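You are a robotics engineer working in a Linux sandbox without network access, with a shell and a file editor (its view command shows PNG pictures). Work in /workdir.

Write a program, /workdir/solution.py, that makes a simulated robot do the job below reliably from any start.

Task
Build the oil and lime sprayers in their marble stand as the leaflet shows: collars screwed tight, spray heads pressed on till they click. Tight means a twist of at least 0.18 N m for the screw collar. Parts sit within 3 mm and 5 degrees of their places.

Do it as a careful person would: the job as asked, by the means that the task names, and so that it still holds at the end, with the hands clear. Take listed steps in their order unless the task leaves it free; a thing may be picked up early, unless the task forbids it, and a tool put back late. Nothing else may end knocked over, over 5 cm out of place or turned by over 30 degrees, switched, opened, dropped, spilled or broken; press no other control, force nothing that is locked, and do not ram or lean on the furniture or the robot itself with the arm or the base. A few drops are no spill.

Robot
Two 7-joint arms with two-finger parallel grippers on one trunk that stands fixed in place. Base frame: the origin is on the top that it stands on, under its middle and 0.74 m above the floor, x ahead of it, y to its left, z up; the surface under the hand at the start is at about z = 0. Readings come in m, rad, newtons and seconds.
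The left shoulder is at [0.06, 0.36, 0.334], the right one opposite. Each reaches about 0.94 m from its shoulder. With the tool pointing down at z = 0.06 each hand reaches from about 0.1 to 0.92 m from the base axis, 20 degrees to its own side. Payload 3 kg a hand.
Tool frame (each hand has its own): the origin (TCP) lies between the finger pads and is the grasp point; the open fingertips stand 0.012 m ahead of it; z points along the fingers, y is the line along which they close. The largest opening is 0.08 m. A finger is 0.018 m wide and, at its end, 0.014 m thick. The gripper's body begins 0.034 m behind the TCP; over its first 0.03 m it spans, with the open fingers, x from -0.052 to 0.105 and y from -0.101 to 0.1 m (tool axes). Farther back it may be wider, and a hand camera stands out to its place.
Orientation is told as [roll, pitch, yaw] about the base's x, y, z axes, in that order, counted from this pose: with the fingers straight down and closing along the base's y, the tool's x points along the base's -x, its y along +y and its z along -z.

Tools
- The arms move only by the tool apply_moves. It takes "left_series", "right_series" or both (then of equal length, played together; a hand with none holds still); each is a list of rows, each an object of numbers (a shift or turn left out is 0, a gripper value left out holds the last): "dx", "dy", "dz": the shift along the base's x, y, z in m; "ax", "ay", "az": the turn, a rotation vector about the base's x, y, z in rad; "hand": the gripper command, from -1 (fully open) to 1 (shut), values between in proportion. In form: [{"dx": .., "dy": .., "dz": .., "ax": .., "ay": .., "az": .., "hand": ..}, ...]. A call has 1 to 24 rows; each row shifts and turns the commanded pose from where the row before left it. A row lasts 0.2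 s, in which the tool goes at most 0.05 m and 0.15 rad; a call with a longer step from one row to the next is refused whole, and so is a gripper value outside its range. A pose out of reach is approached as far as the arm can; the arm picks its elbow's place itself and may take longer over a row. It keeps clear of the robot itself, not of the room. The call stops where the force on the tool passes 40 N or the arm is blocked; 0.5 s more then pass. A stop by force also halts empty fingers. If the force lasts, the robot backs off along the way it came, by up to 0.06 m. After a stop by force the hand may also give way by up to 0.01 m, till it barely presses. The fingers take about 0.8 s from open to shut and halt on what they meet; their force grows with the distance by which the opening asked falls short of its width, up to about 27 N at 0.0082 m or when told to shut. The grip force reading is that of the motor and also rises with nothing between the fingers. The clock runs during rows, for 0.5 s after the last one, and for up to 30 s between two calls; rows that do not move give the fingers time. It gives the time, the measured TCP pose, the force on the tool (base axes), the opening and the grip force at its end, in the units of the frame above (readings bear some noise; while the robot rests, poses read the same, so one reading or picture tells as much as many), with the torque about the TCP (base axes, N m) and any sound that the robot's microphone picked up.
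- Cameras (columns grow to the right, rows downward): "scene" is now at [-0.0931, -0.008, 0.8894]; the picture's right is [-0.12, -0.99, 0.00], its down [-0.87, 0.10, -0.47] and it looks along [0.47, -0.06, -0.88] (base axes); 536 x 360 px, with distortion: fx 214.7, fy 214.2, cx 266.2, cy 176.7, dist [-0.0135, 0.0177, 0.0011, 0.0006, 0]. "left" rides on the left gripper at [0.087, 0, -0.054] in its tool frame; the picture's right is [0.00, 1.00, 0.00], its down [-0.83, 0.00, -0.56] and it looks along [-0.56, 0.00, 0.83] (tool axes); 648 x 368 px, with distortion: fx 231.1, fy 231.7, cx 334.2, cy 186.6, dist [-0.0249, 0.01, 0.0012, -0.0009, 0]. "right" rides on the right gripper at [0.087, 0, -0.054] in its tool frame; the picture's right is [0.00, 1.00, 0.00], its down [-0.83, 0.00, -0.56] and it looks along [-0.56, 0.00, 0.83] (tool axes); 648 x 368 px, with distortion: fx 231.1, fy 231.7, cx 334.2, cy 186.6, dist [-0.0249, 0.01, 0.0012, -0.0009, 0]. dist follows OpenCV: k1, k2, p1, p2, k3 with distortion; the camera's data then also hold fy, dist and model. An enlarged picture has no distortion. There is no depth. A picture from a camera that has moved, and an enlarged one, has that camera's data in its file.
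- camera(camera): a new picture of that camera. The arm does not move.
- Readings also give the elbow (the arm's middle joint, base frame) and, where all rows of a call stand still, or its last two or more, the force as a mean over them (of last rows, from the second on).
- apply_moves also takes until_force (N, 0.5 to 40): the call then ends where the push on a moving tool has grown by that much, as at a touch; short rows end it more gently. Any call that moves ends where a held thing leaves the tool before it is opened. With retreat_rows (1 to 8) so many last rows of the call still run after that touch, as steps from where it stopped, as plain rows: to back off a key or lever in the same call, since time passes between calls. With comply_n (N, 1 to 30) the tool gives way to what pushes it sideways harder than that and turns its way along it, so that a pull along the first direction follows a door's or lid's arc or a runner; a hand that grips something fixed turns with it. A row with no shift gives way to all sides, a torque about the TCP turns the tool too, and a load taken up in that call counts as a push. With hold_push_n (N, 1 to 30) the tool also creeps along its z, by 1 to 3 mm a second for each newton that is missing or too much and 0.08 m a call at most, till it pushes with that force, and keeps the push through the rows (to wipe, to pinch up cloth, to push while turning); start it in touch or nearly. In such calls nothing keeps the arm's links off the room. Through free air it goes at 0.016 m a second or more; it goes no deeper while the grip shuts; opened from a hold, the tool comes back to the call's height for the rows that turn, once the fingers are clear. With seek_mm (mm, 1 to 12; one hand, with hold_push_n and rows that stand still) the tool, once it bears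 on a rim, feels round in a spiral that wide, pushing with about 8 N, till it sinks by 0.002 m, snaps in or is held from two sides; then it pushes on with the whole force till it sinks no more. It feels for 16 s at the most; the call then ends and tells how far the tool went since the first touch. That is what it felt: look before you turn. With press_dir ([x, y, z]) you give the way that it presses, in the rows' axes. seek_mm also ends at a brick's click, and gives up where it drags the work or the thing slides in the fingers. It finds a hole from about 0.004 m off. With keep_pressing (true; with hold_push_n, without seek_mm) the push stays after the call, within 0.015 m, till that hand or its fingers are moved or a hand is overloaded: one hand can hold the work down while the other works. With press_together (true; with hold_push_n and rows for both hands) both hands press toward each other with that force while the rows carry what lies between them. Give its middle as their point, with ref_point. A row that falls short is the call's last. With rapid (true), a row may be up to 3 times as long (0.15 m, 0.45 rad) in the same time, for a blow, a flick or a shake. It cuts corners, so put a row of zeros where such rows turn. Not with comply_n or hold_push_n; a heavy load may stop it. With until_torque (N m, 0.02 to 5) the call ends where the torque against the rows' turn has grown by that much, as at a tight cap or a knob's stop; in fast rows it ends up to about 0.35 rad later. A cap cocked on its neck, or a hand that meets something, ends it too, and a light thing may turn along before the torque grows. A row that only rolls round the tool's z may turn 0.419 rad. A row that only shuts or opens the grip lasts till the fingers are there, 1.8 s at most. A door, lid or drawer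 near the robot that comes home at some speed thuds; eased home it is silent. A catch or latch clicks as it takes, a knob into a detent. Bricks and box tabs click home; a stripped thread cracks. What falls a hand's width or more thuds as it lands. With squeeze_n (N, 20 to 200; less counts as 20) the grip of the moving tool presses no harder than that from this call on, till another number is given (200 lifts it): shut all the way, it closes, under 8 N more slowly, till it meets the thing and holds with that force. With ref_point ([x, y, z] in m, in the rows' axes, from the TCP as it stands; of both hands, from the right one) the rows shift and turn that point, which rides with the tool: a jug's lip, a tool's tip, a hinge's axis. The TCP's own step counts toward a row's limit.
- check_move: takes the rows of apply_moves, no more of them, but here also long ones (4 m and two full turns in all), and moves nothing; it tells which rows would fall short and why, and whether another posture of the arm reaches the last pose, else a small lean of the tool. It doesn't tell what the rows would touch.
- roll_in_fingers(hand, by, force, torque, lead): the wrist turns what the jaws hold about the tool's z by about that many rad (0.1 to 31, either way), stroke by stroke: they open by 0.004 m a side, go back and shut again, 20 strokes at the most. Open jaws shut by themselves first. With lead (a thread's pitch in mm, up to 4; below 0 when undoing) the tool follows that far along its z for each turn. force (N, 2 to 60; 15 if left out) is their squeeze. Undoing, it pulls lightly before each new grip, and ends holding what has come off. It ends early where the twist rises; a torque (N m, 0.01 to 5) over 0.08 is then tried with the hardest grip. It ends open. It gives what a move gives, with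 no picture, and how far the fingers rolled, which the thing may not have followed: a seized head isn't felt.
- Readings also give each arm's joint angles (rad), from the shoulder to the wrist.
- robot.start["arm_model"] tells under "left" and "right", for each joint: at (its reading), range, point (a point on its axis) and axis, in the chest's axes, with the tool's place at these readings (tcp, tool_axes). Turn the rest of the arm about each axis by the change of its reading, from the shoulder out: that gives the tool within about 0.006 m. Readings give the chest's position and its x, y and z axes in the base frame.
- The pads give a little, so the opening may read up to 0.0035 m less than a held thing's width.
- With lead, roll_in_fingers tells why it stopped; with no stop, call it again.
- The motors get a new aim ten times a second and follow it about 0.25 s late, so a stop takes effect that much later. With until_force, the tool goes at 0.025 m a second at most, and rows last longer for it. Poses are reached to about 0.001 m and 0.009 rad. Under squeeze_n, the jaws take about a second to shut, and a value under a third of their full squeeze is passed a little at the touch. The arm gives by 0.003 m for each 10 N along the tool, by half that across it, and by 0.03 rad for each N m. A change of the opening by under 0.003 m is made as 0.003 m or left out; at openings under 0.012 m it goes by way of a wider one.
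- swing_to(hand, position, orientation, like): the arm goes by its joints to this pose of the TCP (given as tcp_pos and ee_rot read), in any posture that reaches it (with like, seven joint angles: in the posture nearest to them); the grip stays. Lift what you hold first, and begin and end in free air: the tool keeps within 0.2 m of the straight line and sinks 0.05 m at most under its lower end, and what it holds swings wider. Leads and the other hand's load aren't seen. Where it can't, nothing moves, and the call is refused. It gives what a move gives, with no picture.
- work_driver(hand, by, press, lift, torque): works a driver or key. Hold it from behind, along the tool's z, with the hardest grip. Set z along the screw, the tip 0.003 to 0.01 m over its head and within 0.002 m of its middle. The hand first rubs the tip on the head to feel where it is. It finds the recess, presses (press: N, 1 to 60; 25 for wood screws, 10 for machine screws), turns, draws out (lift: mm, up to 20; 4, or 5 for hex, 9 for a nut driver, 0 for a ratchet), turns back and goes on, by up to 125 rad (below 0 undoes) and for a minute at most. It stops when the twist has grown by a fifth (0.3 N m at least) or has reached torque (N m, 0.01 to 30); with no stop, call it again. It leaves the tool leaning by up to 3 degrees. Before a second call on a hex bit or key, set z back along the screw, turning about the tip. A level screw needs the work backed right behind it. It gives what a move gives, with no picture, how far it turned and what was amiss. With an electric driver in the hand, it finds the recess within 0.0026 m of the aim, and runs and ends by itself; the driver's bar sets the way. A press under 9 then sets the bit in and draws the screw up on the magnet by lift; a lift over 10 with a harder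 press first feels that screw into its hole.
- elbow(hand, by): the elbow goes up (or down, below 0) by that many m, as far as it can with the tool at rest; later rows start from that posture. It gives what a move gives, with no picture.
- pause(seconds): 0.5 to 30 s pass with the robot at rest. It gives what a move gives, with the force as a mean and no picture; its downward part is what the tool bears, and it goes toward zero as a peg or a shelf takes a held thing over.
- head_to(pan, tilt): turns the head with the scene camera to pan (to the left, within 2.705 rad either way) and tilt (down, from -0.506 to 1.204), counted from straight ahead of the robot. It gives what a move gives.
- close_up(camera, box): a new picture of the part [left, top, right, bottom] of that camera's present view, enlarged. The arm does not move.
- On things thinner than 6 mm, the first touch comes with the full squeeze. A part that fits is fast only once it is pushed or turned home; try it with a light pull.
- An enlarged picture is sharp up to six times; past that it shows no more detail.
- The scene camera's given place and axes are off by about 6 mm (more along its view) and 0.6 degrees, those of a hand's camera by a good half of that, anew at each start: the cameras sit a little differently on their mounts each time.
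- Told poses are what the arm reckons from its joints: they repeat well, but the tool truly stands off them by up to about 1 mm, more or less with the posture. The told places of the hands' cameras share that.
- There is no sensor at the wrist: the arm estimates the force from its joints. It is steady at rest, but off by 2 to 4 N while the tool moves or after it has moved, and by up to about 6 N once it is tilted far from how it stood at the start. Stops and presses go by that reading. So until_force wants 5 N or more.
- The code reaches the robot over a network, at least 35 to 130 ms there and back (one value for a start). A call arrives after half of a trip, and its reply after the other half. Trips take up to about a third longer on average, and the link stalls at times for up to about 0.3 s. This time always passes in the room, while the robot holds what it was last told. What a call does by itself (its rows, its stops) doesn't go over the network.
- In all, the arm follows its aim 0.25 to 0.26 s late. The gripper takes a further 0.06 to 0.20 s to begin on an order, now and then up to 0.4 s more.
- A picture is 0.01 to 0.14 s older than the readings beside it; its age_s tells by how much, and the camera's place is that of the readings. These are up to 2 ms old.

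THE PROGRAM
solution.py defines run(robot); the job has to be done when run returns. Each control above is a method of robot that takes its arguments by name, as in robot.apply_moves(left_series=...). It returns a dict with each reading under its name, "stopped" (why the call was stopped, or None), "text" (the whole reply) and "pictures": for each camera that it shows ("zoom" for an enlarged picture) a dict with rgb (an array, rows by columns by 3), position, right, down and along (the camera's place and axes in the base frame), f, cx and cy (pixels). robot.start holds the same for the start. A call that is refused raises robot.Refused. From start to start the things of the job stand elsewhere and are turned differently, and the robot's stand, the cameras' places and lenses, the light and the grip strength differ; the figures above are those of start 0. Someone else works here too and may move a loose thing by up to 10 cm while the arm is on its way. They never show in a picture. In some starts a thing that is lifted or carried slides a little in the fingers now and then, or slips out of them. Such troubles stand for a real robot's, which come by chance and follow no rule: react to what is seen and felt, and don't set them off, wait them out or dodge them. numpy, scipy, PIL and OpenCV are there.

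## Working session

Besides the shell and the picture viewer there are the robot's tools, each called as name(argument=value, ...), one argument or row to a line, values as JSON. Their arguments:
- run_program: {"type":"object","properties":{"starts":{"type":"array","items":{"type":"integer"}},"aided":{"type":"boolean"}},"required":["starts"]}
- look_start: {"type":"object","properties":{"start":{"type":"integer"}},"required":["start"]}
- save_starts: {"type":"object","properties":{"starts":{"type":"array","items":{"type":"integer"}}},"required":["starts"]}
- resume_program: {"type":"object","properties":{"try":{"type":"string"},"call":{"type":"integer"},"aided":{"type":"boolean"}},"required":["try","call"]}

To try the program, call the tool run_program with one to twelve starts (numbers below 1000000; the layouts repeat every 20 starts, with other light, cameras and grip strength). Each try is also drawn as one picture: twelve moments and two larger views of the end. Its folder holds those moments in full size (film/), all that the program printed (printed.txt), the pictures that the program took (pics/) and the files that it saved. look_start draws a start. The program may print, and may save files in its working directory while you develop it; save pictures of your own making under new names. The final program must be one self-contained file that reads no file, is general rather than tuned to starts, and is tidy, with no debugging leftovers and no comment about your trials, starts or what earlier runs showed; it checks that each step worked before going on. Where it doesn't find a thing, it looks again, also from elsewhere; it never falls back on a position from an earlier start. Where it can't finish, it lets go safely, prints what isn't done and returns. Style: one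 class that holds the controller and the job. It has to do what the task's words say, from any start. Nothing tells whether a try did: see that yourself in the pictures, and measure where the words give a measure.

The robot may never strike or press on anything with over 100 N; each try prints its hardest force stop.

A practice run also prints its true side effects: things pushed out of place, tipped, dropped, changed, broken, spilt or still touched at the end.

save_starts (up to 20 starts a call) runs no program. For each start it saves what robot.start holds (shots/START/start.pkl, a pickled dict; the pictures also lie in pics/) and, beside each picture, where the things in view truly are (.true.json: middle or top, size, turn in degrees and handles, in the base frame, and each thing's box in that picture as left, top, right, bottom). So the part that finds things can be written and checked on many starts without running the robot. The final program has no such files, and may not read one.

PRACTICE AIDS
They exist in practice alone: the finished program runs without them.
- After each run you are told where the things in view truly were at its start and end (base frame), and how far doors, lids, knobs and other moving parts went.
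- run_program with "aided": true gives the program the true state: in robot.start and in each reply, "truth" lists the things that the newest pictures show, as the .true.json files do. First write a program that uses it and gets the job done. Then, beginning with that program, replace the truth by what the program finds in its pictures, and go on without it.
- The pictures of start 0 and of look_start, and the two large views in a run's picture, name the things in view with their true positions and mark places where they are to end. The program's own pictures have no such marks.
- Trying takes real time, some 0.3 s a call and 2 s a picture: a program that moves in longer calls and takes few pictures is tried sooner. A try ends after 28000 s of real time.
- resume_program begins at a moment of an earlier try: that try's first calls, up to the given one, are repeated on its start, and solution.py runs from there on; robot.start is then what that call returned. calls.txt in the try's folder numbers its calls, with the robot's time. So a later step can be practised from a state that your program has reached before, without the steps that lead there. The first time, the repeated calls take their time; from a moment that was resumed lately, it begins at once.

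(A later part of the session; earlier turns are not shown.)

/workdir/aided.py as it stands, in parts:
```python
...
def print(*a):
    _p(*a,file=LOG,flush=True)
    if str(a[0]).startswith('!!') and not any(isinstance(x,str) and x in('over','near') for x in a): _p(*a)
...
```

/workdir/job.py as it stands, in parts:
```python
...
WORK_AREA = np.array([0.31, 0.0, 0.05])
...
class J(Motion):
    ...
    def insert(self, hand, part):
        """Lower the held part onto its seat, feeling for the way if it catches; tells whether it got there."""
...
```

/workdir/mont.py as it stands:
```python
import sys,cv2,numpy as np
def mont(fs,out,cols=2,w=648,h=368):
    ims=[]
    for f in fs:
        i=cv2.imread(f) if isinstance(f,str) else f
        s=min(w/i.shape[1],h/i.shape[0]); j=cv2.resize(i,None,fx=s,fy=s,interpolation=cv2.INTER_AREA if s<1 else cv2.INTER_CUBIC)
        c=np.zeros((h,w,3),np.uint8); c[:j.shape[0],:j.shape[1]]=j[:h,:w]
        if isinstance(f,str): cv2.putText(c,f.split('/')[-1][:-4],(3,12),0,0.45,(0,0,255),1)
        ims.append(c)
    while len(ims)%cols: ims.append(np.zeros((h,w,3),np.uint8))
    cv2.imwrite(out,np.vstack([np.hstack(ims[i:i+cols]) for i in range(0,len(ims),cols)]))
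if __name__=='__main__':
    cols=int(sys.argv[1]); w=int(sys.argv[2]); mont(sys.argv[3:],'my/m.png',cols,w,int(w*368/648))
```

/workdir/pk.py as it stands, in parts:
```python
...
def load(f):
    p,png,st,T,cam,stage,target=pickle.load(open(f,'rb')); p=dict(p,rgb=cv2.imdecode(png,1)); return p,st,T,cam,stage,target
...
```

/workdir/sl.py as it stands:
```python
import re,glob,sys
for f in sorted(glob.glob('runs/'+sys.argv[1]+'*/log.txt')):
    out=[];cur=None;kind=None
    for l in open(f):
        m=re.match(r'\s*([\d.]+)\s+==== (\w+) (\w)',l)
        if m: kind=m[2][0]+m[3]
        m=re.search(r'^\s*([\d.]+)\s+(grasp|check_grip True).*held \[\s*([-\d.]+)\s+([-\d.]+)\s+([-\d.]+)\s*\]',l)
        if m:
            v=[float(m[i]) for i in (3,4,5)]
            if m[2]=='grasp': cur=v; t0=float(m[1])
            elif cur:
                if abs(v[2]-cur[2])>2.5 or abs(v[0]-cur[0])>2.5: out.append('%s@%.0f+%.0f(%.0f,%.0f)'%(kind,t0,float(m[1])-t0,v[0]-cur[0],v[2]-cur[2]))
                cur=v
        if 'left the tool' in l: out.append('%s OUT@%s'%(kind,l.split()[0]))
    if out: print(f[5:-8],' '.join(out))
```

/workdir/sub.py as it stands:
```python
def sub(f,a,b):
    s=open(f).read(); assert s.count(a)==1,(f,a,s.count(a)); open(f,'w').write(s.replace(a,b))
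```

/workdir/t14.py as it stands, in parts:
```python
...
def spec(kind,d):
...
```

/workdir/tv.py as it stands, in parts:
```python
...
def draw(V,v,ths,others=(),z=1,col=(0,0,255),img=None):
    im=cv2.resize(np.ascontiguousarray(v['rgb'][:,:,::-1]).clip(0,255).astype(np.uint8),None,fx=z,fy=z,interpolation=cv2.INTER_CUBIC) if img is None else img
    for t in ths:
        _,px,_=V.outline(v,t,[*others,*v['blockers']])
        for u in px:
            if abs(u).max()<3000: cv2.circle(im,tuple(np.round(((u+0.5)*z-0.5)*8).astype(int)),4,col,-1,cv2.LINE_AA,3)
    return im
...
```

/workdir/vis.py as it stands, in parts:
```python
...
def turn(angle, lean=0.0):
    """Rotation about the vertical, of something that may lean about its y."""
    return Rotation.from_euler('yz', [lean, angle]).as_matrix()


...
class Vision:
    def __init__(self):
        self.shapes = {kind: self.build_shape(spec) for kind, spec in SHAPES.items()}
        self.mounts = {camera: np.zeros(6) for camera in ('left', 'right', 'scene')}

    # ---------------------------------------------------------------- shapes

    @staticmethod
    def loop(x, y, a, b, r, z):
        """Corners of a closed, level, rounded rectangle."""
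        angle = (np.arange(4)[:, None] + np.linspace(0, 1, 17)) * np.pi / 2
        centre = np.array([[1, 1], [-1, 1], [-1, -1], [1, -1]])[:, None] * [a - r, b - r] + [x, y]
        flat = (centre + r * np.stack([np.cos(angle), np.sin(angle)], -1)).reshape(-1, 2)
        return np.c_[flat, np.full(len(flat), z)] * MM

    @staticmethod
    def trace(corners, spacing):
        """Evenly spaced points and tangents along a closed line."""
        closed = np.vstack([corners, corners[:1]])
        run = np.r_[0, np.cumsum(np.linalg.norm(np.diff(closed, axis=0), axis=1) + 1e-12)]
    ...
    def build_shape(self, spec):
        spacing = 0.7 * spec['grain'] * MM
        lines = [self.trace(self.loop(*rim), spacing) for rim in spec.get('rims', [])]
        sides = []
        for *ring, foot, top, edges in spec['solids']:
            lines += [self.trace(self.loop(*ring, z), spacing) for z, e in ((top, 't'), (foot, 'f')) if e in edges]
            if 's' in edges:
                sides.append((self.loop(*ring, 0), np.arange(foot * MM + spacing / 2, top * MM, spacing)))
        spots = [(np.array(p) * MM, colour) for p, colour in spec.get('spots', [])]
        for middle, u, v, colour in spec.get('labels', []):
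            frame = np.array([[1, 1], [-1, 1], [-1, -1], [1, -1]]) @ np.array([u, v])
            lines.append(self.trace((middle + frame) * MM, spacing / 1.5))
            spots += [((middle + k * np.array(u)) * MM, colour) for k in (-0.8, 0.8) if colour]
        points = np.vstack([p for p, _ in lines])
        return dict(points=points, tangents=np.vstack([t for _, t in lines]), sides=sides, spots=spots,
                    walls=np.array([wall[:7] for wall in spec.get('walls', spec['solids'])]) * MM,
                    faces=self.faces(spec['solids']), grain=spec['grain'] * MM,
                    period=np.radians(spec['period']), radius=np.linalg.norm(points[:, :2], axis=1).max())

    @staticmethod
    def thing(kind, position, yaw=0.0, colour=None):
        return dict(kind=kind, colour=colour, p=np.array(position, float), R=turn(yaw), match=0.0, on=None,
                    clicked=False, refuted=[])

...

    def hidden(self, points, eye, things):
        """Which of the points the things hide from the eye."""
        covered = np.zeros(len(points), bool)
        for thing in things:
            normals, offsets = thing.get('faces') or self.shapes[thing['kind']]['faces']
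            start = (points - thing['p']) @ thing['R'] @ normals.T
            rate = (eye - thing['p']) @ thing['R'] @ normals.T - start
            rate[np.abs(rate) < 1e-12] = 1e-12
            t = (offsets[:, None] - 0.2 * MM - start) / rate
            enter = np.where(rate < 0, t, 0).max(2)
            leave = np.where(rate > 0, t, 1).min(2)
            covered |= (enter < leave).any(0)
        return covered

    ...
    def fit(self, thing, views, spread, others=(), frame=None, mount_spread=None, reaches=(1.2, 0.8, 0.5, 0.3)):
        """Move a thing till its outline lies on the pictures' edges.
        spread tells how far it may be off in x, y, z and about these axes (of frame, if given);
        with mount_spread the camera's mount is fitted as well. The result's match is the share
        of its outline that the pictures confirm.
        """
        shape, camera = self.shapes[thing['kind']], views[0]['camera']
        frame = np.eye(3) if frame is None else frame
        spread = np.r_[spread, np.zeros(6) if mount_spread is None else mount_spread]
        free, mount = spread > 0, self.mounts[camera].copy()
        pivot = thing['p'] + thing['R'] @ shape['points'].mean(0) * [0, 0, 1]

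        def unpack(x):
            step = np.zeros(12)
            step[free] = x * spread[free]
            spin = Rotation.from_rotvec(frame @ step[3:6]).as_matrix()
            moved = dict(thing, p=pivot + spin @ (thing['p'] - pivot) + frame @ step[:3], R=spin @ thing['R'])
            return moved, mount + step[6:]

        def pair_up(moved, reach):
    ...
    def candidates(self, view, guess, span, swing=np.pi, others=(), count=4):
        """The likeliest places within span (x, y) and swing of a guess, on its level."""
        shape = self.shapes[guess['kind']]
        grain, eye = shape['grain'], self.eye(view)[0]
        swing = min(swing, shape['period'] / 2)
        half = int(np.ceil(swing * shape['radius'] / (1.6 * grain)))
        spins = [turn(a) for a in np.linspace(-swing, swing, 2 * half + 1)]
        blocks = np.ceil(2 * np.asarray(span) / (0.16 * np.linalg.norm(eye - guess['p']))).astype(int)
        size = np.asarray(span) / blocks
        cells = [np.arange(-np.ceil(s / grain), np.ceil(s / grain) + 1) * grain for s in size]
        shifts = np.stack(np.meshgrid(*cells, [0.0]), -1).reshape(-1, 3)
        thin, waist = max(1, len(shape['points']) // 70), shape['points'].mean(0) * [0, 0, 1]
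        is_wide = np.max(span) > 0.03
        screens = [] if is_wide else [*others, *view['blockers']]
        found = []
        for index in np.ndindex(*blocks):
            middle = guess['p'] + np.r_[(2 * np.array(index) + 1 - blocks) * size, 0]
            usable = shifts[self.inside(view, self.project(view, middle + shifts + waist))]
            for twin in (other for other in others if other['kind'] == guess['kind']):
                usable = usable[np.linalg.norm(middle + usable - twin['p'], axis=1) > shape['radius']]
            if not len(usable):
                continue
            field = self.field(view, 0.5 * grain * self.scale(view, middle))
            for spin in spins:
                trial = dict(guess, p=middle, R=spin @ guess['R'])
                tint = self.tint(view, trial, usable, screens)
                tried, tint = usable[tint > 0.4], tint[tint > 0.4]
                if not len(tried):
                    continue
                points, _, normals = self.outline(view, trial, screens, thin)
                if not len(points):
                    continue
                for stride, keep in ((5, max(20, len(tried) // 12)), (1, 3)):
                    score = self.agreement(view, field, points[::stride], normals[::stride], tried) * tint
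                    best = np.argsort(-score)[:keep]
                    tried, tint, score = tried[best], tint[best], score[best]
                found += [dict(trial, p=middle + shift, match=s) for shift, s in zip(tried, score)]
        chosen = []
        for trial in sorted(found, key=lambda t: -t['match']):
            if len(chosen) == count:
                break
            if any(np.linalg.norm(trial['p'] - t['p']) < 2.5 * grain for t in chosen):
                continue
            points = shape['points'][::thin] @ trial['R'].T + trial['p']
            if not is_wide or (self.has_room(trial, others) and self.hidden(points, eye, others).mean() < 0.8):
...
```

View /workdir/my/m.png

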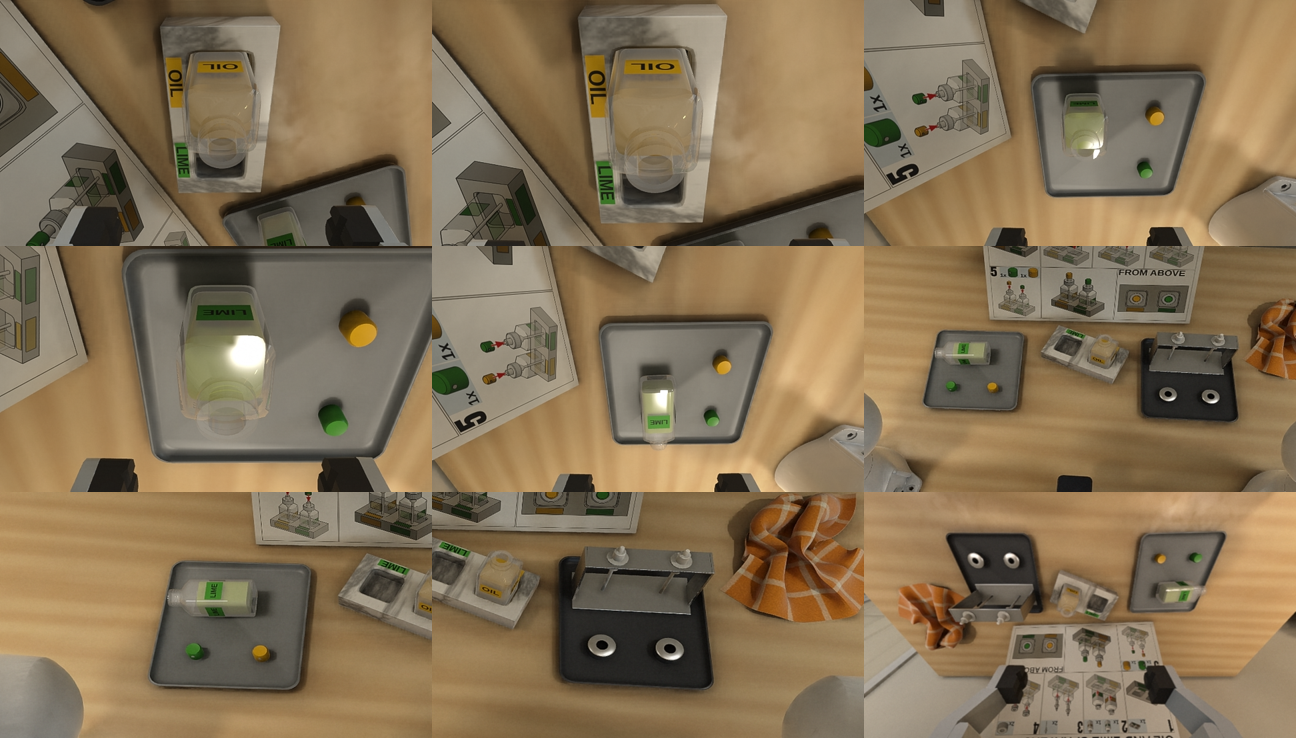

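```bash
cd /workdir && python3 sl.py 0[234] | cut -c1-200; for f in runs/022_start21 runs/027_start50 runs/029_start58 runs/030_start60 runs/031_start68 runs/045_start1017; do echo $f; grep -B2 -A4 "left the tool" $f/log.txt | grep -v "look " | cut -c1-150; done | head -60
```

```text
022_start21 by OUT@80.5
023_start42 bg@111+3(1,-3) cg@340+8(-0,-3)
023_start43 bg@111+3(2,-4) bg@111+6(-2,4)
027_start50 by OUT@87.7 bg@129+6(0,-6)
027_start56 by@84+8(7,-7) by@84+36(-2,-3) by@84+62(0,3)
029_start44 bg@126+5(6,-8)
029_start55 by@88+6(3,-5) pg@191+3(-2,3)
029_start58 by OUT@89.8
030_start60 by OUT@82.6
030_start64 by@130+7(6,-8) by@130+62(-3,-2)
030_start66 bg@145+32(-1,-4)
031_start60 by@78+3(1,-8)
031_start62 by@78+6(-1,-5)
031_start66 by@73+6(-1,-7)
031_start68 by OUT@83.7
032_start62 by@84+3(-1,-3)
033_start66 by@74+3(-1,-5)
036_start74 bg@134+6(-1,-5)
037_start84 pg@283+8(-3,2)
037_start87 by@88+6(-1,-4)
038_start1000 bg@113+3(0,-6) bg OUT@120.7
038_start1019 bg@152+6(-0,-4) bg@152+14(-0,-6)
038_start92 by@81+3(0,-6)
038_start93 by@89+3(1,-5) cy@264+8(-1,-3)
038_start99 cg@432+3(0,-3)
045_start1000 pg@195+6(3,-2)
045_start1017 bg OUT@141.5
047_start87 by@87+6(-1,-7)
runs/022_start21
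  70.3  upd bottle/y at [365.2 269.3   4. ] 0deg m0.82 ERR [ 0.2 -0.7  0. ] 0.0
  78.9 grasp ('right', np.float64(2.7755575615628914e-17))  held [  0.1   0.5 -76.2] w 43.8
  80.5  msg apply_moves ['stopped in row 5 (right hand): the held thing left the tool; the commanded pose is now the measured one'] F [-0.2 -0.4  0. ]
  80.5  SHORT right [365.5 268.9 246. ] [364.8 268.8 146.8] () -0.00
  80.5  !! check_grip False bottle/y at [364.8 269.3  70.6] 0deg m0.82 ERR [-0.2 -0.7 66.6] 0.0 held [  0.1   0.5 -76.2] w 0.0
  80.5 !! carry False 
  82.6  !! check_grip False bottle/y at [364.8 269.2 170.2] 0deg m0.82 ERR [ -0.2  -0.8 166.2] 0.0 held [  0.1   0.5 -76.2] w 0.0
runs/027_start50
  77.5  upd bottle/y at [364.1 261.    4. ] -4deg m0.78 ERR [0.1 0.  0. ] 0.9
  86.1 grasp   held [ -0.6  -0.4 -75.5] w 43.7
  87.7  msg apply_moves ['stopped in row 6 (right hand): the held thing left the tool; the commanded '] F [ 0.6 -0.9 -0.1]
  87.7  SHORT right [363.7 261.1 246. ] [363.9 261.2 156.2] () 1.50
  87.7  !! check_grip False bottle/y at [364.4 260.6  80.7] -4deg m0.78 ERR [ 0.4 -0.4 76.7] 1.0 held [ -0.6  -0.4 -75.5] w 0.0
  87.7 !! carry False 
  87.7  plan right 1.50 0.00
runs/029_start58
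  81.2  upd bottle/y at [314.9 303.6   4. ] -0deg m0.84 ERR [ 0.9 -0.4  0. ] -0.1
  88.0 grasp   held [  0.1   0.1 -75.2] w 43.8
  89.8  msg apply_moves ['stopped in row 6 (right hand): the held thing left the tool; the commanded '] F [-0.6 -0.1 -0.3]
  89.8  SHORT right [315.2 303.5 246. ] [315.5 303.2 169.3] () 0.00
  89.8  !! check_grip False bottle/y at [315.4 303.7  94.1] -0deg m0.84 ERR [ 1.4 -0.3 90.1] -0.0 held [  0.1   0.1 -75.2] w 0.0
  89.8 !! carry False 
  89.8  plan right -0.00 lean 0.00 h 0.0760
runs/030_start60
  74.1  upd bottle/y at [363.6 169.5   4. ] 0deg m0.81 ERR [-1.4 -0.5  0. ] 0.0
  81.2 grasp   held [ -0.3  -0.3 -76.3] w 43.8
  82.6  msg apply_moves ['stopped in row 5 (left hand): the held thing left the tool; the commanded p'] F [ 0.6  0.5 -1.1]
  82.6  SHORT left [364.2 169.4 246. ] [363.  169.5 147.4] () -1.57
  82.6  !! check_grip False bottle/y at [362.  169.7  71.1] -0deg m0.81 ERR [-3.  -0.3 67.1] -0.1 held [ -0.3  -0.3 -76.3] w 5.5
  82.6 !! carry False 
  82.6  plan left -1.57 lean 0.00 h 0.0760
runs/031_start68
  73.2  upd bottle/y at [365.3 270.6   4. ] 0deg m0.78 ERR [0.3 0.6 0. ] 0.0
  82.2 grasp   held [-14.6   0.2 -76.3] w 43.9
  83.7  msg apply_moves ['stopped in row 5 (right hand): the held thing left the tool; the commanded '] F [ 2.8 -1.1 -1.1]
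  83.7  SHORT right [364.7 270.4 248. ] [365.6 270.1 148.5] () -0.00
  83.7  !! check_grip False bottle/y at [366.7 270.5  70.8] -0deg m0.78 ERR [ 1.7  0.5 66.8] -0.3 held [-14.6   0.2 -76.3] w 0.0
  83.7 !! carry False 
  83.7  plan right -0.00 lean -0.20 h 0.0780
runs/045_start1017
 130.7  upd bottle/g at [302.5 130.    4. ] 2deg m0.75 ERR [ 0.5 -0.   0. ] 0.4
 140.2 grasp   held [  0.6  -0.4 -72.1] w 43.9
 141.5  msg apply_moves ['stopped in row 5 (right hand): the held thing left the tool; the commanded '] F [ 0.7  0.  -0.8]
 141.5  SHORT right [302.  130.4 242.5] [301.8 129.8 139.2] () 0.04
 141.5  !! check_grip False bottle/g at [302.7 129.6  67.1] 3deg m0.75 ERR [ 0.7 -0.4 63.1] 0.6 held [  0.6  -0.4 -72.1] w 17.0
 141.5 !! carry False 
 141.5  plan right 0.05 lean 0.00 h 0.0725
```

```bash
cd /workdir; cat > solution.py <<'EOF'
import numpy as np
def run(robot):
    s=robot.start
    print(s['right_tcp_pos'], s['right_gripper_width'])
    shift=0.2425-s['right_tcp_pos'][2]; count=int(np.ceil(shift/0.02))
    pace=np.r_[0.3,0.7,np.ones(count-2),0.7,0.3]
    r=robot.apply_moves(right_series=[{'dz':float(shift*p/pace.sum())} for p in pace]+[{}])
    print(r['stopped'], r['right_tcp_pos'], r['right_gripper_width'], [l for l in r['text'].split('\n') if 'heard' in l])
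    for k in range(2):
        r=robot.camera(camera='right'); print([(t['name'],t['centre'],t['tilt']) for t in r.get('truth',[]) if 'lime' in t['name']], r['right_gripper_width'])
        robot.pause(seconds=0.5)
EOF
```

```text
(no output)
```

resume_program(
  try="048_start209",
  call=80,
  aided=true,
)

```text
start 209: the program crashed; ended at 125 s after 2 calls; force stops 0; side effects: none; picture: runs/049_start209/film.png
truly, at the start (base frame, m): marble stand middle [0.371, -0.003, 0.015], turned 68.0 degrees; oil sprayer bottle middle [0.361, 0.256, 0.056], turned -88.0 degrees; spray pump middle [0.37, -0.169, 0.074], turned -90.0 degrees; lime juice bottle middle [0.364, 0.166, 0.056], turned -88.0 degrees; spray pump middle [0.37, -0.241, 0.074], turned -90.0 degrees; screw collar middle [0.28, -0.165, 0.012], turned -90.0 degrees; yellow spray head middle [0.275, 0.168, 0.013], turned -88.0 degrees; screw collar middle [0.28, -0.245, 0.012], turned -90.0 degrees; green spray head middle [0.273, 0.248, 0.013], turned -88.0 degrees; sprayer leaflet middle [0.564, -0.004, 0.133], turned -88.0 degrees; pump holder middle [0.37, -0.205, 0.056], turned -90.0 degrees; orange napkin middle [0.464, -0.425, 0.019], its own corners [[0.526, -0.39, 0.018], [0.559, -0.511, 0.021], [0.444, -0.545, 0.001], [0.387, -0.32, 0.001]], 38% lying open; grey tray middle [0.322, 0.21, 0.007], turned -88.0 degrees; black tray middle [0.325, -0.205, 0.007], turned -90.0 degrees
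truly, at the end (base frame, m): marble stand middle [0.371, -0.003, 0.015], turned 68.0 degrees; oil sprayer bottle middle [0.358, -0.037, 0.06], turned -113.0 degrees; spray pump middle [0.37, -0.169, 0.074], turned -90.0 degrees; lime juice bottle middle [0.352, 0.238, 0.026], turned 59.0 degrees; spray pump middle [0.37, -0.241, 0.074], turned -90.0 degrees; screw collar middle [0.28, -0.165, 0.012], turned -90.0 degrees; yellow spray head middle [0.275, 0.169, 0.013], turned -88.0 degrees; screw collar middle [0.28, -0.245, 0.012], turned -90.0 degrees; green spray head middle [0.273, 0.249, 0.013], turned -88.0 degrees; grey tray middle [0.322, 0.211, 0.007], turned -88.0 degrees; sprayer leaflet middle [0.564, -0.004, 0.133], turned -88.0 degrees; pump holder middle [0.37, -0.205, 0.056], turned -90.0 degrees; black tray middle [0.325, -0.205, 0.007], turned -90.0 degrees
[0.3636, 0.1657, 0.0759] 0.044
stopped in row 6 (right hand): the held thing left the tool; the commanded pose is now the measured one [0.3643, 0.1656, 0.1627] 0.0026 []
Traceback (most recent call last):
  File "solution.py", line 10, in run
    r=robot.camera(camera='right'); print([(t['name'],t['centre'],t['tilt']) for t in r.get('truth',[]) if 'lime' in t['name']], r['right_gripper_width'])
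                                                                                                                                 ~^^^^^^^^^^^^^^^^^^^^^^^
KeyError: 'right_gripper_width'
```

```bash
cd /workdir && cat > solution.py <<'EOF'
import numpy as np
def run(robot):
    s=robot.apply_moves(right_series=[{'hand':1-0.0345/0.04}])
    print(s['right_tcp_pos'], s['right_gripper_width'], s['right_grasp_force'], s['clock'])
    shift=0.2425-s['right_tcp_pos'][2]; count=int(np.ceil(shift/0.02))
    pace=np.r_[0.3,0.7,np.ones(count-2),0.7,0.3]
    r=robot.apply_moves(right_series=[{'dz':float(shift*p/pace.sum())} for p in pace]+[{}])
    print(r['stopped'], r['right_tcp_pos'], r['right_gripper_width'], r['right_grasp_force'], [l for l in r['text'].split('\n') if 'heard' in l])
    for k in range(2):
        r=robot.camera(camera='right'); print([(t['name'],t['centre'],t['tilt']) for t in r.get('truth',[]) if 'lime' in t['name']])
        robot.pause(seconds=0.5)
EOF
```

```text
(no output)
```

resume_program(
  try="048_start209",
  call=79,
  aided=true,
)

```text
start 209: the program ran to its end; ended at 126 s after 6 calls; force stops 0; side effects: none; picture: runs/050_start209/film.png
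truly, at the start (base frame, m): marble stand middle [0.371, -0.003, 0.015], turned 68.0 degrees; oil sprayer bottle middle [0.361, 0.256, 0.056], turned -88.0 degrees; spray pump middle [0.37, -0.169, 0.074], turned -90.0 degrees; lime juice bottle middle [0.364, 0.166, 0.056], turned -88.0 degrees; spray pump middle [0.37, -0.241, 0.074], turned -90.0 degrees; screw collar middle [0.28, -0.165, 0.012], turned -90.0 degrees; yellow spray head middle [0.275, 0.168, 0.013], turned -88.0 degrees; screw collar middle [0.28, -0.245, 0.012], turned -90.0 degrees; green spray head middle [0.273, 0.248, 0.013], turned -88.0 degrees; sprayer leaflet middle [0.564, -0.004, 0.133], turned -88.0 degrees; pump holder middle [0.37, -0.205, 0.056], turned -90.0 degrees; orange napkin middle [0.464, -0.425, 0.019], its own corners [[0.526, -0.39, 0.018], [0.559, -0.511, 0.021], [0.444, -0.545, 0.001], [0.387, -0.32, 0.001]], 38% lying open; grey tray middle [0.322, 0.21, 0.007], turned -88.0 degrees; black tray middle [0.325, -0.205, 0.007], turned -90.0 degrees
truly, at the end (base frame, m): marble stand middle [0.371, -0.003, 0.015], turned 68.0 degrees; oil sprayer bottle middle [0.358, -0.037, 0.06], turned -113.0 degrees; spray pump middle [0.37, -0.169, 0.074], turned -90.0 degrees; lime juice bottle middle [0.364, 0.234, 0.026], turned 60.0 degrees; spray pump middle [0.37, -0.241, 0.074], turned -90.0 degrees; screw collar middle [0.28, -0.165, 0.012], turned -90.0 degrees; yellow spray head middle [0.276, 0.169, 0.013], turned -88.0 degrees; screw collar middle [0.28, -0.245, 0.012], turned -90.0 degrees; green spray head middle [0.273, 0.249, 0.013], turned -88.0 degrees; grey tray middle [0.322, 0.21, 0.007], turned -88.0 degrees; sprayer leaflet middle [0.564, -0.004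, 0.133], turned -88.0 degrees; pump holder middle [0.37, -0.205, 0.056], turned -90.0 degrees; black tray middle [0.325, -0.205, 0.007], turned -90.0 degrees
[0.3636, 0.1658, 0.0756] 0.044 27.2 122.3
stopped in row 6 (right hand): the held thing left the tool; the commanded pose is now the measured one [0.3645, 0.1658, 0.1616] 0.0348 0.1 []
[('lime juice bottle', [0.364, 0.234, 0.026], 90)]
[('lime juice bottle', [0.364, 0.234, 0.026], 90)]
```

```bash
cd /workdir && cat pk.py tv.py wm.py | head -90; ls runs/038_start1000/*.pkl | sed -n '22,32p' | xargs -n1 basename | tr '\n' ' '; python3 - <<'EOF'
import pickle,glob
for f in sorted(glob.glob('/workdir/runs/038_start1000/w*.pkl'))[22:27]:
    d=pickle.load(open(f,'rb')); print(f[-28:],[t for t in d['truth'] if 'lime' in t['name']])
EOF
PLAIN=1 python3 wm.py 3 430 038_start1000:24,25,26,27,28,29
```

```text
import pickle,cv2,numpy as np,glob,sys
def load(f):
    p,png,st,T,cam,stage,target=pickle.load(open(f,'rb')); p=dict(p,rgb=cv2.imdecode(png,1)); return p,st,T,cam,stage,target
def bgr(f): return np.ascontiguousarray(load(f)[0]['rgb'][:,:,::-1])
if __name__=='__main__':
    from mont import mont
    cols=int(sys.argv[1]); w=int(sys.argv[2]); ims=[]
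    for f in sys.argv[3:]:
        i=bgr(f); cv2.putText(i,f.split('/')[-2][4:]+' '+f.split('/')[-1][:-4],(3,14),0,0.5,(0,0,255),1); ims.append(i)
    mont(ims,'my/m.png',cols,w,int(w*372/648))
import glob,sys,time,re,os,pickle,numpy as np,cv2
import vis,pk
from vis import *
from mont import mont
from lib0 import Rof
np.set_printoptions(precision=2,suppress=True,linewidth=170)
def kind_of(n):
    for k in('stand','bottle','holder','pump','collar','head','tray'):
        if k in n: return k,('yellow' if 'oil' in n or 'yellow' in n else 'green' if 'lime' in n or 'green' in n else None)
    return None,None
def true_thing(n,t):
    k,c=kind_of(n)
    return Vision.thing(k,[*t['centre'][:2],t['foot_top_z'][0]],np.radians(t['yaw']),c) if k and 'leaflet' not in n else None
def things(T): return {n:x for n,t in T.items() if (x:=true_thing(n,t))}
def fingers(st,h):
    w=st[h+'_gripper_width']*500; so=[]
    for s in(-1,1): so+=[(0,s*(w+7),11,8,1,-8,13,''),(0,s*(w+17),12,13,1,-45,-8,'')]
    return dict(kind='hand',p=np.array(st[h+'_tcp_pos']),R=Rof(st[h+'_ee_rot']),faces=Vision.faces(so))
def view(V,f):
    p,st,T,cam,stage,target=pk.load(f)
    if 'dist' in p and p['dist'] is not None and np.any(p['dist']):
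        K=np.array([[p['f'],0,p['cx']],[0,p['fy'],p['cy']],[0,0,1]]); K2=K.copy(); K2[1,1]=p['f']
        p['rgb']=cv2.undistort(p['rgb'],K,np.array(p['dist']),None,K2)
    v=V.make_view(cam,p,[fingers(st,cam)] if cam!='scene' else []); v['st']=st
    return v,things(T),target
def draw(V,v,ths,others=(),z=1,col=(0,0,255),img=None):
    im=cv2.resize(np.ascontiguousarray(v['rgb'][:,:,::-1]).clip(0,255).astype(np.uint8),None,fx=z,fy=z,interpolation=cv2.INTER_CUBIC) if img is None else img
    for t in ths:
        _,px,_=V.outline(v,t,[*others,*v['blockers']])
        for u in px:
            if abs(u).max()<3000: cv2.circle(im,tuple(np.round(((u+0.5)*z-0.5)*8).astype(int)),4,col,-1,cv2.LINE_AA,3)
    return im
RUNS=sorted([d for d in glob.glob('runs/01[3489]_*') if os.path.exists(d+'/v001_scene0.pkl')],key=lambda d:int(d.split('start')[1]))
"""python3 wm.py cols width run:n run:n ... (PLAIN=1 no overlay)"""
from wv import *
cols=int(sys.argv[1]); w=int(sys.argv[2])
fs=[]
for a in sys.argv[3:]:
    r,ns=a.split(':'); d=sorted(glob.glob('runs/*'+r))[-1]
    fs+=[glob.glob(f'{d}/w{int(n):03d}_*')[0] for n in ns.split(',')]
mont([show(f,w/648,os.environ.get('PLAIN')) for f in fs],'my/m.png',cols,w,int(w*372/648))
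w022_check_gripC_bottle.pkl w023_carry_bottle.pkl w024_check_gripC_bottle.pkl w025_look_round_bottle.pkl w026_search_bottle.pkl w027_search_bottle.pkl w028_search_bottle.pkl w029_search_bottle.pkl w030_search_bottle.pkl w031_look_round_bottle.pkl w032_search_bottle.pkl rt1000/w023_carry_bottle.pkl [{'name': 'lime juice bottle', 'centre': [0.321, -0.118, 0.216], 'size': [0.044, 0.044, 0.104], 'yaw': -51.0, 'tilt': 0, 'foot_top_z': [0.164, 0.268]}]
/w024_check_gripC_bottle.pkl [{'name': 'lime juice bottle', 'centre': [0.32, -0.118, 0.216], 'size': [0.044, 0.044, 0.104], 'yaw': -51.0, 'tilt': 0, 'foot_top_z': [0.164, 0.268]}]
0/w025_look_round_bottle.pkl [{'name': 'lime juice bottle', 'centre': [0.337, -0.106, 0.062], 'size': [0.044, 0.044, 0.104], 'yaw': -51.0, 'tilt': 36, 'foot_top_z': [0.007, 0.117]}]
t1000/w026_search_bottle.pkl [{'name': 'lime juice bottle', 'centre': [0.337, -0.106, 0.062], 'size': [0.044, 0.044, 0.104], 'yaw': -51.0, 'tilt': 36, 'foot_top_z': [0.007, 0.117]}]
t1000/w027_search_bottle.pkl [{'name': 'lime juice bottle', 'centre': [0.337, -0.106, 0.062], 'size': [0.044, 0.044, 0.104], 'yaw': -51.0, 'tilt': 36, 'foot_top_z': [0.007, 0.117]}]
```

View /workdir/my/m.png

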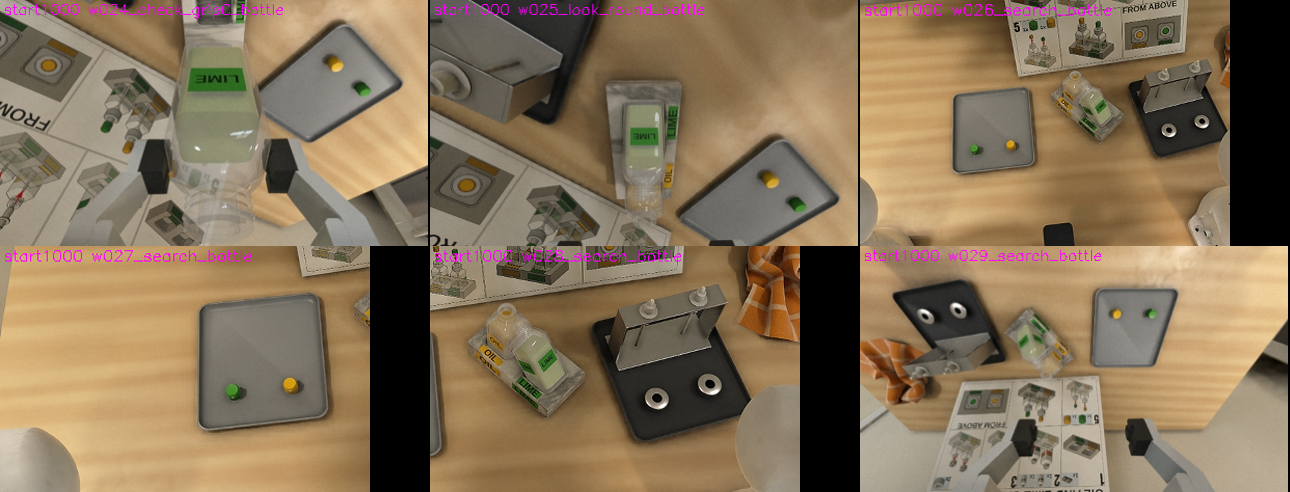

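```bash
cd /workdir && cat wv.py; grep -n -B8 -A3 "left the tool" runs/038_start1000/log.txt | cut -c1-170
```

```text
"""offline: load w*.pkl -> (controller with world, view, target); CLI: montage with overlays"""
import glob,sys,pickle,importlib,types,os,time
import numpy as np,cv2
from mont import mont
from tv import draw
import job
from job import *
np.set_printoptions(precision=1,suppress=True,linewidth=200)
_J=job.J(types.SimpleNamespace(start={'pictures':{}}))
import functools
@functools.cache
def gains(d):
    ims={c:cv2.imread(f'{d}/pics/000_{c}.png') if os.path.exists(f'{d}/pics/000_{c}.png') else None for c in('scene','left','right')}
    return {c:np.ones(3) if im is None or os.environ.get('RAW') else _J.balance({'rgb':im[...,::-1]}) for c,im in ims.items()}
def load(f):
    d=pickle.load(open(f,'rb')); J=job.J.__new__(job.J); J.shapes=_J.shapes; J.gains=gains(os.path.dirname(f)); J.mounts=d['mounts']; J.now=d['st']; J.world=d['world']; J.held=None; J.lean=0.0; J.working=d['camera']; J.truth=d['truth']
    for t in J.world: t.setdefault('refuted',[]); t['on']=None if t['onidx'] is None else J.world[t['onidx']]
    J.leaflet,J.stand,J.holder=J.world[2:5]; J.trays=J.world[5:7]; J.parts={(t['kind'],t['colour']):t for t in J.world[7:]}
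    v=J.make_view(d['camera'],dict(d['pic'],rgb=cv2.imdecode(d['png'],1)),[J.hand_shape(d['camera'])] if d['camera']!='scene' else [])
    return J,v,next((t for t in J.world if t['target']),None)
def true(J,t):
    nm={'bottle':{'yellow':'oil','green':'lime'}.get(t['colour']),'head':t['colour']}.get(t['kind'],'')
    c=[u for u in J.truth if u['name'].endswith(t['kind']) and nm in u['name']]
    if not c: return None
    u=min(c,key=lambda u:np.linalg.norm(np.subtract(u['centre'][:2],t['p'][:2])))
    return dict(t,p=np.array([*u['centre'][:2],u['foot_top_z'][0]]),R=turn(np.radians(u['yaw'])),tilt=u['tilt'])
def show(f,z=1,plain=False):
    J,v,t=load(f); im=draw(J,v,[],z=z)
    if not plain:
        for u in J.world:
            if u['match'] and u['kind']!='arm base': draw(J,v,[u],[o for o in J.world if o['match'] and o is not u],z=z,img=im,col=(255,0,0) if u is t else (0,0,255))
    cv2.putText(im,f.split('/')[-2][4:]+' '+f.split('/')[-1][:-4],(3,14),0,0.5,(255,0,255),1); return im
if __name__=='__main__':
    cols=int(sys.argv[1]); w=int(sys.argv[2]); d=glob.glob('runs/'+sys.argv[3]+'*')[0]
    fs=[glob.glob(f'{d}/w{int(n):03d}_*')[0] for n in sys.argv[4:]]
    mont([show(f,w/648,os.environ.get('PLAIN')) for f in fs],'my/m.png',cols,w,int(w*372/648))
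def first_truth(d,name):
    for f in sorted(glob.glob(d+'/w*.pkl')):
        for u in pickle.load(open(f,'rb'))['truth']:
            if u['name']==name: return u
87- 112.6 grasp   held [ -1.   -0.4 -76.3] w 44.0
88- 115.6    look 022_check_gripC_bottle
89- 115.6  check_grip True bottle/g at [363.9  80.1 164.5] -0deg m0.49 ERR [-0.1  0.1  0.5] -0.5 held [ -0.9  -0.1 -81.9] w 43.7
90- 118.3  look 023_carry_bottle
91- 118.3  upd stand/- at [350.  -94.9   0. ] -141deg m0.84 ERR [-0.   0.1  0. ] 0.0
92- 118.3    look 024_check_gripC_bottle
93- 118.3  check_grip True bottle/g at [ 320.8 -118.8  163.8] 38deg m0.62 ERR [ 0.8 -0.8 -0.2] -0.7 held [ -0.6  -0.6 -81.5] w 43.7
94- 118.3 carry True 
95: 120.7  msg apply_moves ['stopped in row 9 (left hand): the held thing left the tool; the commanded p'] F [-0.1 -0.6  0.8]
96- 120.7  SHORT left [ 321.4 -117.4  116.5] [ 322.1 -118.   122.9] (np.float64(0.6958714897449676),) 0.69
97- 120.7 !! insert False foot [ 321.9 -118.5   41.4]
98- 120.7  plan left 0.68 lean 0.00 h 0.0760
```

```bash
cd /workdir && cp job.py job_v2.bak && cp vis.py vis_v2.bak && cp mot.py mot_v2.bak && cat > /tmp/e.py <<'EOF'
import sys; sys.path.insert(0,'/workdir')
from sub import sub
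# vision: shapes may be tilted
sub('vis.py', """                    period=np.radians(spec['period']), radius=np.linalg.norm(points[:, :2], axis=1).max())
""", """                    period=np.radians(spec['period']), waist=points.mean(0) * [0, 0, 1])
""")
sub('vis.py', """    def hidden(self, points, eye, things):""", """    @staticmethod
    def is_upright(thing):
        return thing['R'][2, 2] > np.cos(0.2)

    def hidden(self, points, eye, things):""")
sub('vis.py', """thing['R'] @ shape['points'].mean(0) * [0, 0, 1]
""", """thing['R'] @ shape['waist']
""")
sub('vis.py', """        swing = min(swing, shape['period'] / 2)
        half = int(np.ceil(swing * shape['radius'] / (1.6 * grain)))
""", """        swing = min(swing, shape['period'] / 2) if self.is_upright(guess) else swing
        radius = np.linalg.norm((shape['points'] - shape['waist']) @ guess['R'][:2].T, axis=1).max()
        half = int(np.ceil(swing * radius / (1.6 * grain)))
""")
sub('vis.py', """        thin, waist = max(1, len(shape['points']) // 70), shape['points'].mean(0) * [0, 0, 1]
""", """        thin, waist = max(1, len(shape['points']) // 70), guess['R'] @ shape['waist']
""")
sub('vis.py', "> shape['radius']]", "> radius]")
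sub('vis.py', """                trial = dict(guess, p=middle, R=spin @ guess['R'])
""", """                trial = dict(guess, p=middle + waist - spin @ waist, R=spin @ guess['R'])
""")
sub('vis.py', "found += [dict(trial, p=middle + shift, match=s)", "found += [dict(trial, p=trial['p'] + shift, match=s)")
EOF
python3 /tmp/e.py; grep -n "radius'\]" vis.py job.py mot.py; cat > t40.py <<'EOF'
from wv import *
FALLEN=((1.57,0.004),(1.57,0.03),(1.15,0.004),(0.8,0.006),(0.45,0.008))
def fallen(J,view,b,centre,span):
    others=J.others(b); fits=[]
    for tilt,level in FALLEN:
        R=turn(0,tilt); p=np.r_[centre[:2]-(R@J.shapes['bottle']['waist'])[:2],level+0.022*np.sin(tilt)]
        t0=time.time()
        for trial in J.candidates(view,dict(b,p=p,R=R),np.ones(2)*span,np.pi,others,2):
            f=J.fit(trial,[view],[0.004,0.004,0.006,0.1,0.1,0.1],others); fits.append(f)
            print('  ',tilt,level,'cand %.2f'%trial['match'],'fit %.2f'%f['match'],(f['p']+f['R'][:,2]*.052)*1e3,'tilt %.0f az %.0f'%(np.degrees(np.arccos(f['R'][2,2])),np.degrees(np.arctan2(f['R'][1,2],f['R'][0,2]))),'%.1fs'%(time.time()-t0))
    return fits
if __name__=='__main__':
    ims=[]
    for n,span in ((25,0.11),(26,(0.2,0.44)),(29,(0.2,0.44))):
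        f=glob.glob('runs/038_start1000/w%03d*'%n)[0]
        J,v,t=load(f); print(f,[u for u in J.truth if 'lime' in u['name']])
        fits=fallen(J,v,t,t['p'] if n==25 else WORK_AREA,np.array(span)); best=max(fits,key=lambda f:f['match'])
        ims.append(draw(J,v,[best],J.others(t)))
    mont(ims,'my/m.png',3,430,246)
EOF
python3 t40.py
```

```text
runs/038_start1000/w025_look_round_bottle.pkl [{'name': 'lime juice bottle', 'centre': [0.337, -0.106, 0.062], 'size': [0.044, 0.044, 0.104], 'yaw': -51.0, 'tilt': 36, 'foot_top_z': [0.007, 0.117]}]
   1.57 0.004 cand 0.13 fit 0.18 [289.9 -64.2  26.4] tilt 87 az 39 1.5s
   1.57 0.004 cand 0.13 fit 0.13 [280.5 -72.8  25.4] tilt 91 az -140 1.5s
   1.57 0.03 cand 0.58 fit 0.46 [ 316.1 -122.9   46. ] tilt 88 az -139 1.3s
   1.57 0.03 cand 0.52 fit 0.44 [ 316.5 -120.2   48.6] tilt 96 az -145 1.4s
   1.15 0.004 cand 0.60 fit 0.42 [ 311.  -124.2   49.2] tilt 67 az -142 1.0s
   1.15 0.004 cand 0.49 fit 0.38 [ 324.  -113.2   51. ] tilt 68 az 38 1.1s
   0.8 0.006 cand 0.51 fit 0.55 [ 337.9 -104.9   57.8] tilt 37 az 39 0.9s
   0.8 0.006 cand 0.51 fit 0.37 [ 301.3 -134.1   52.9] tilt 46 az -140 1.0s
   0.45 0.008 cand 0.63 fit 0.11 [ 324.6 -118.3   62.2] tilt 24 az -136 0.8s
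   0.45 0.008 cand 0.63 fit 0.44 [ 338.  -100.1   54.5] tilt 32 az 40 0.8s
runs/038_start1000/w026_search_bottle.pkl [{'name': 'lime juice bottle', 'centre': [0.337, -0.106, 0.062], 'size': [0.044, 0.044, 0.104], 'yaw': -51.0, 'tilt': 36, 'foot_top_z': [0.007, 0.117]}]
   1.57 0.004 cand 0.26 fit 0.14 [256.4 167.9  26.6] tilt 90 az 129 1.7s
   1.57 0.004 cand 0.24 fit 0.20 [260.7 158.2  24.5] tilt 91 az -77 1.7s
   1.57 0.03 cand 0.49 fit 0.34 [ 313.2 -125.9   50.5] tilt 80 az -144 1.6s
   1.57 0.03 cand 0.42 fit 0.34 [ 311.  -118.6   50.5] tilt 90 az -158 1.7s
   1.15 0.004 cand 0.48 fit 0.36 [ 311.8 -127.8   48.9] tilt 73 az -148 1.5s
   1.15 0.004 cand 0.43 fit 0.33 [ 313.3 -128.1   46.4] tilt 64 az -154 1.5s
   0.8 0.006 cand 0.56 fit 0.56 [ 337.4 -105.8   59.1] tilt 38 az 40 1.4s
   0.8 0.006 cand 0.48 fit 0.56 [ 337.9 -105.9   58.2] tilt 38 az 41 1.4s
   0.45 0.008 cand 0.55 fit 0.55 [ 336.2 -105.2   61.7] tilt 36 az 39 1.4s
   0.45 0.008 cand 0.44 fit 0.30 [ 348.1 -103.8   64.1] tilt 23 az 128 1.4s
runs/038_start1000/w029_search_bottle.pkl [{'name': 'lime juice bottle', 'centre': [0.337, -0.106, 0.062], 'size': [0.044, 0.044, 0.104], 'yaw': -51.0, 'tilt': 36, 'foot_top_z': [0.007, 0.117]}]
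   1.57 0.004 cand 0.37 fit 0.38 [276.  168.9  33.6] tilt 85 az -1 3.1s
   1.57 0.004 cand 0.33 fit 0.29 [278.6 171.2  25.3] tilt 84 az 6 3.1s
   1.57 0.03 cand 0.38 fit 0.39 [ 305.2 -128.    50.3] tilt 91 az 130 3.4s
   1.57 0.03 cand 0.36 fit 0.29 [ 314.4 -142.9   55.8] tilt 94 az -177 3.4s
   1.15 0.004 cand 0.33 fit 0.28 [ 348.6 -107.5   48.3] tilt 67 az -47 2.9s
   1.15 0.004 cand 0.33 fit 0.29 [293.3 -96.7  43.4] tilt 67 az -144 2.9s
   0.8 0.006 cand 0.55 fit 0.21 [ 277.1 -309.    54.5] tilt 43 az 115 2.6s
   0.8 0.006 cand 0.50 fit 0.50 [ 337.  -107.    59.8] tilt 37 az 45 2.6s
   0.45 0.008 cand 0.53 fit 0.50 [ 335.8 -105.9   62.9] tilt 35 az 43 2.2s
   0.45 0.008 cand 0.48 fit 0.09 [310.  -92.6  63.8] tilt 27 az 136 2.2s
```

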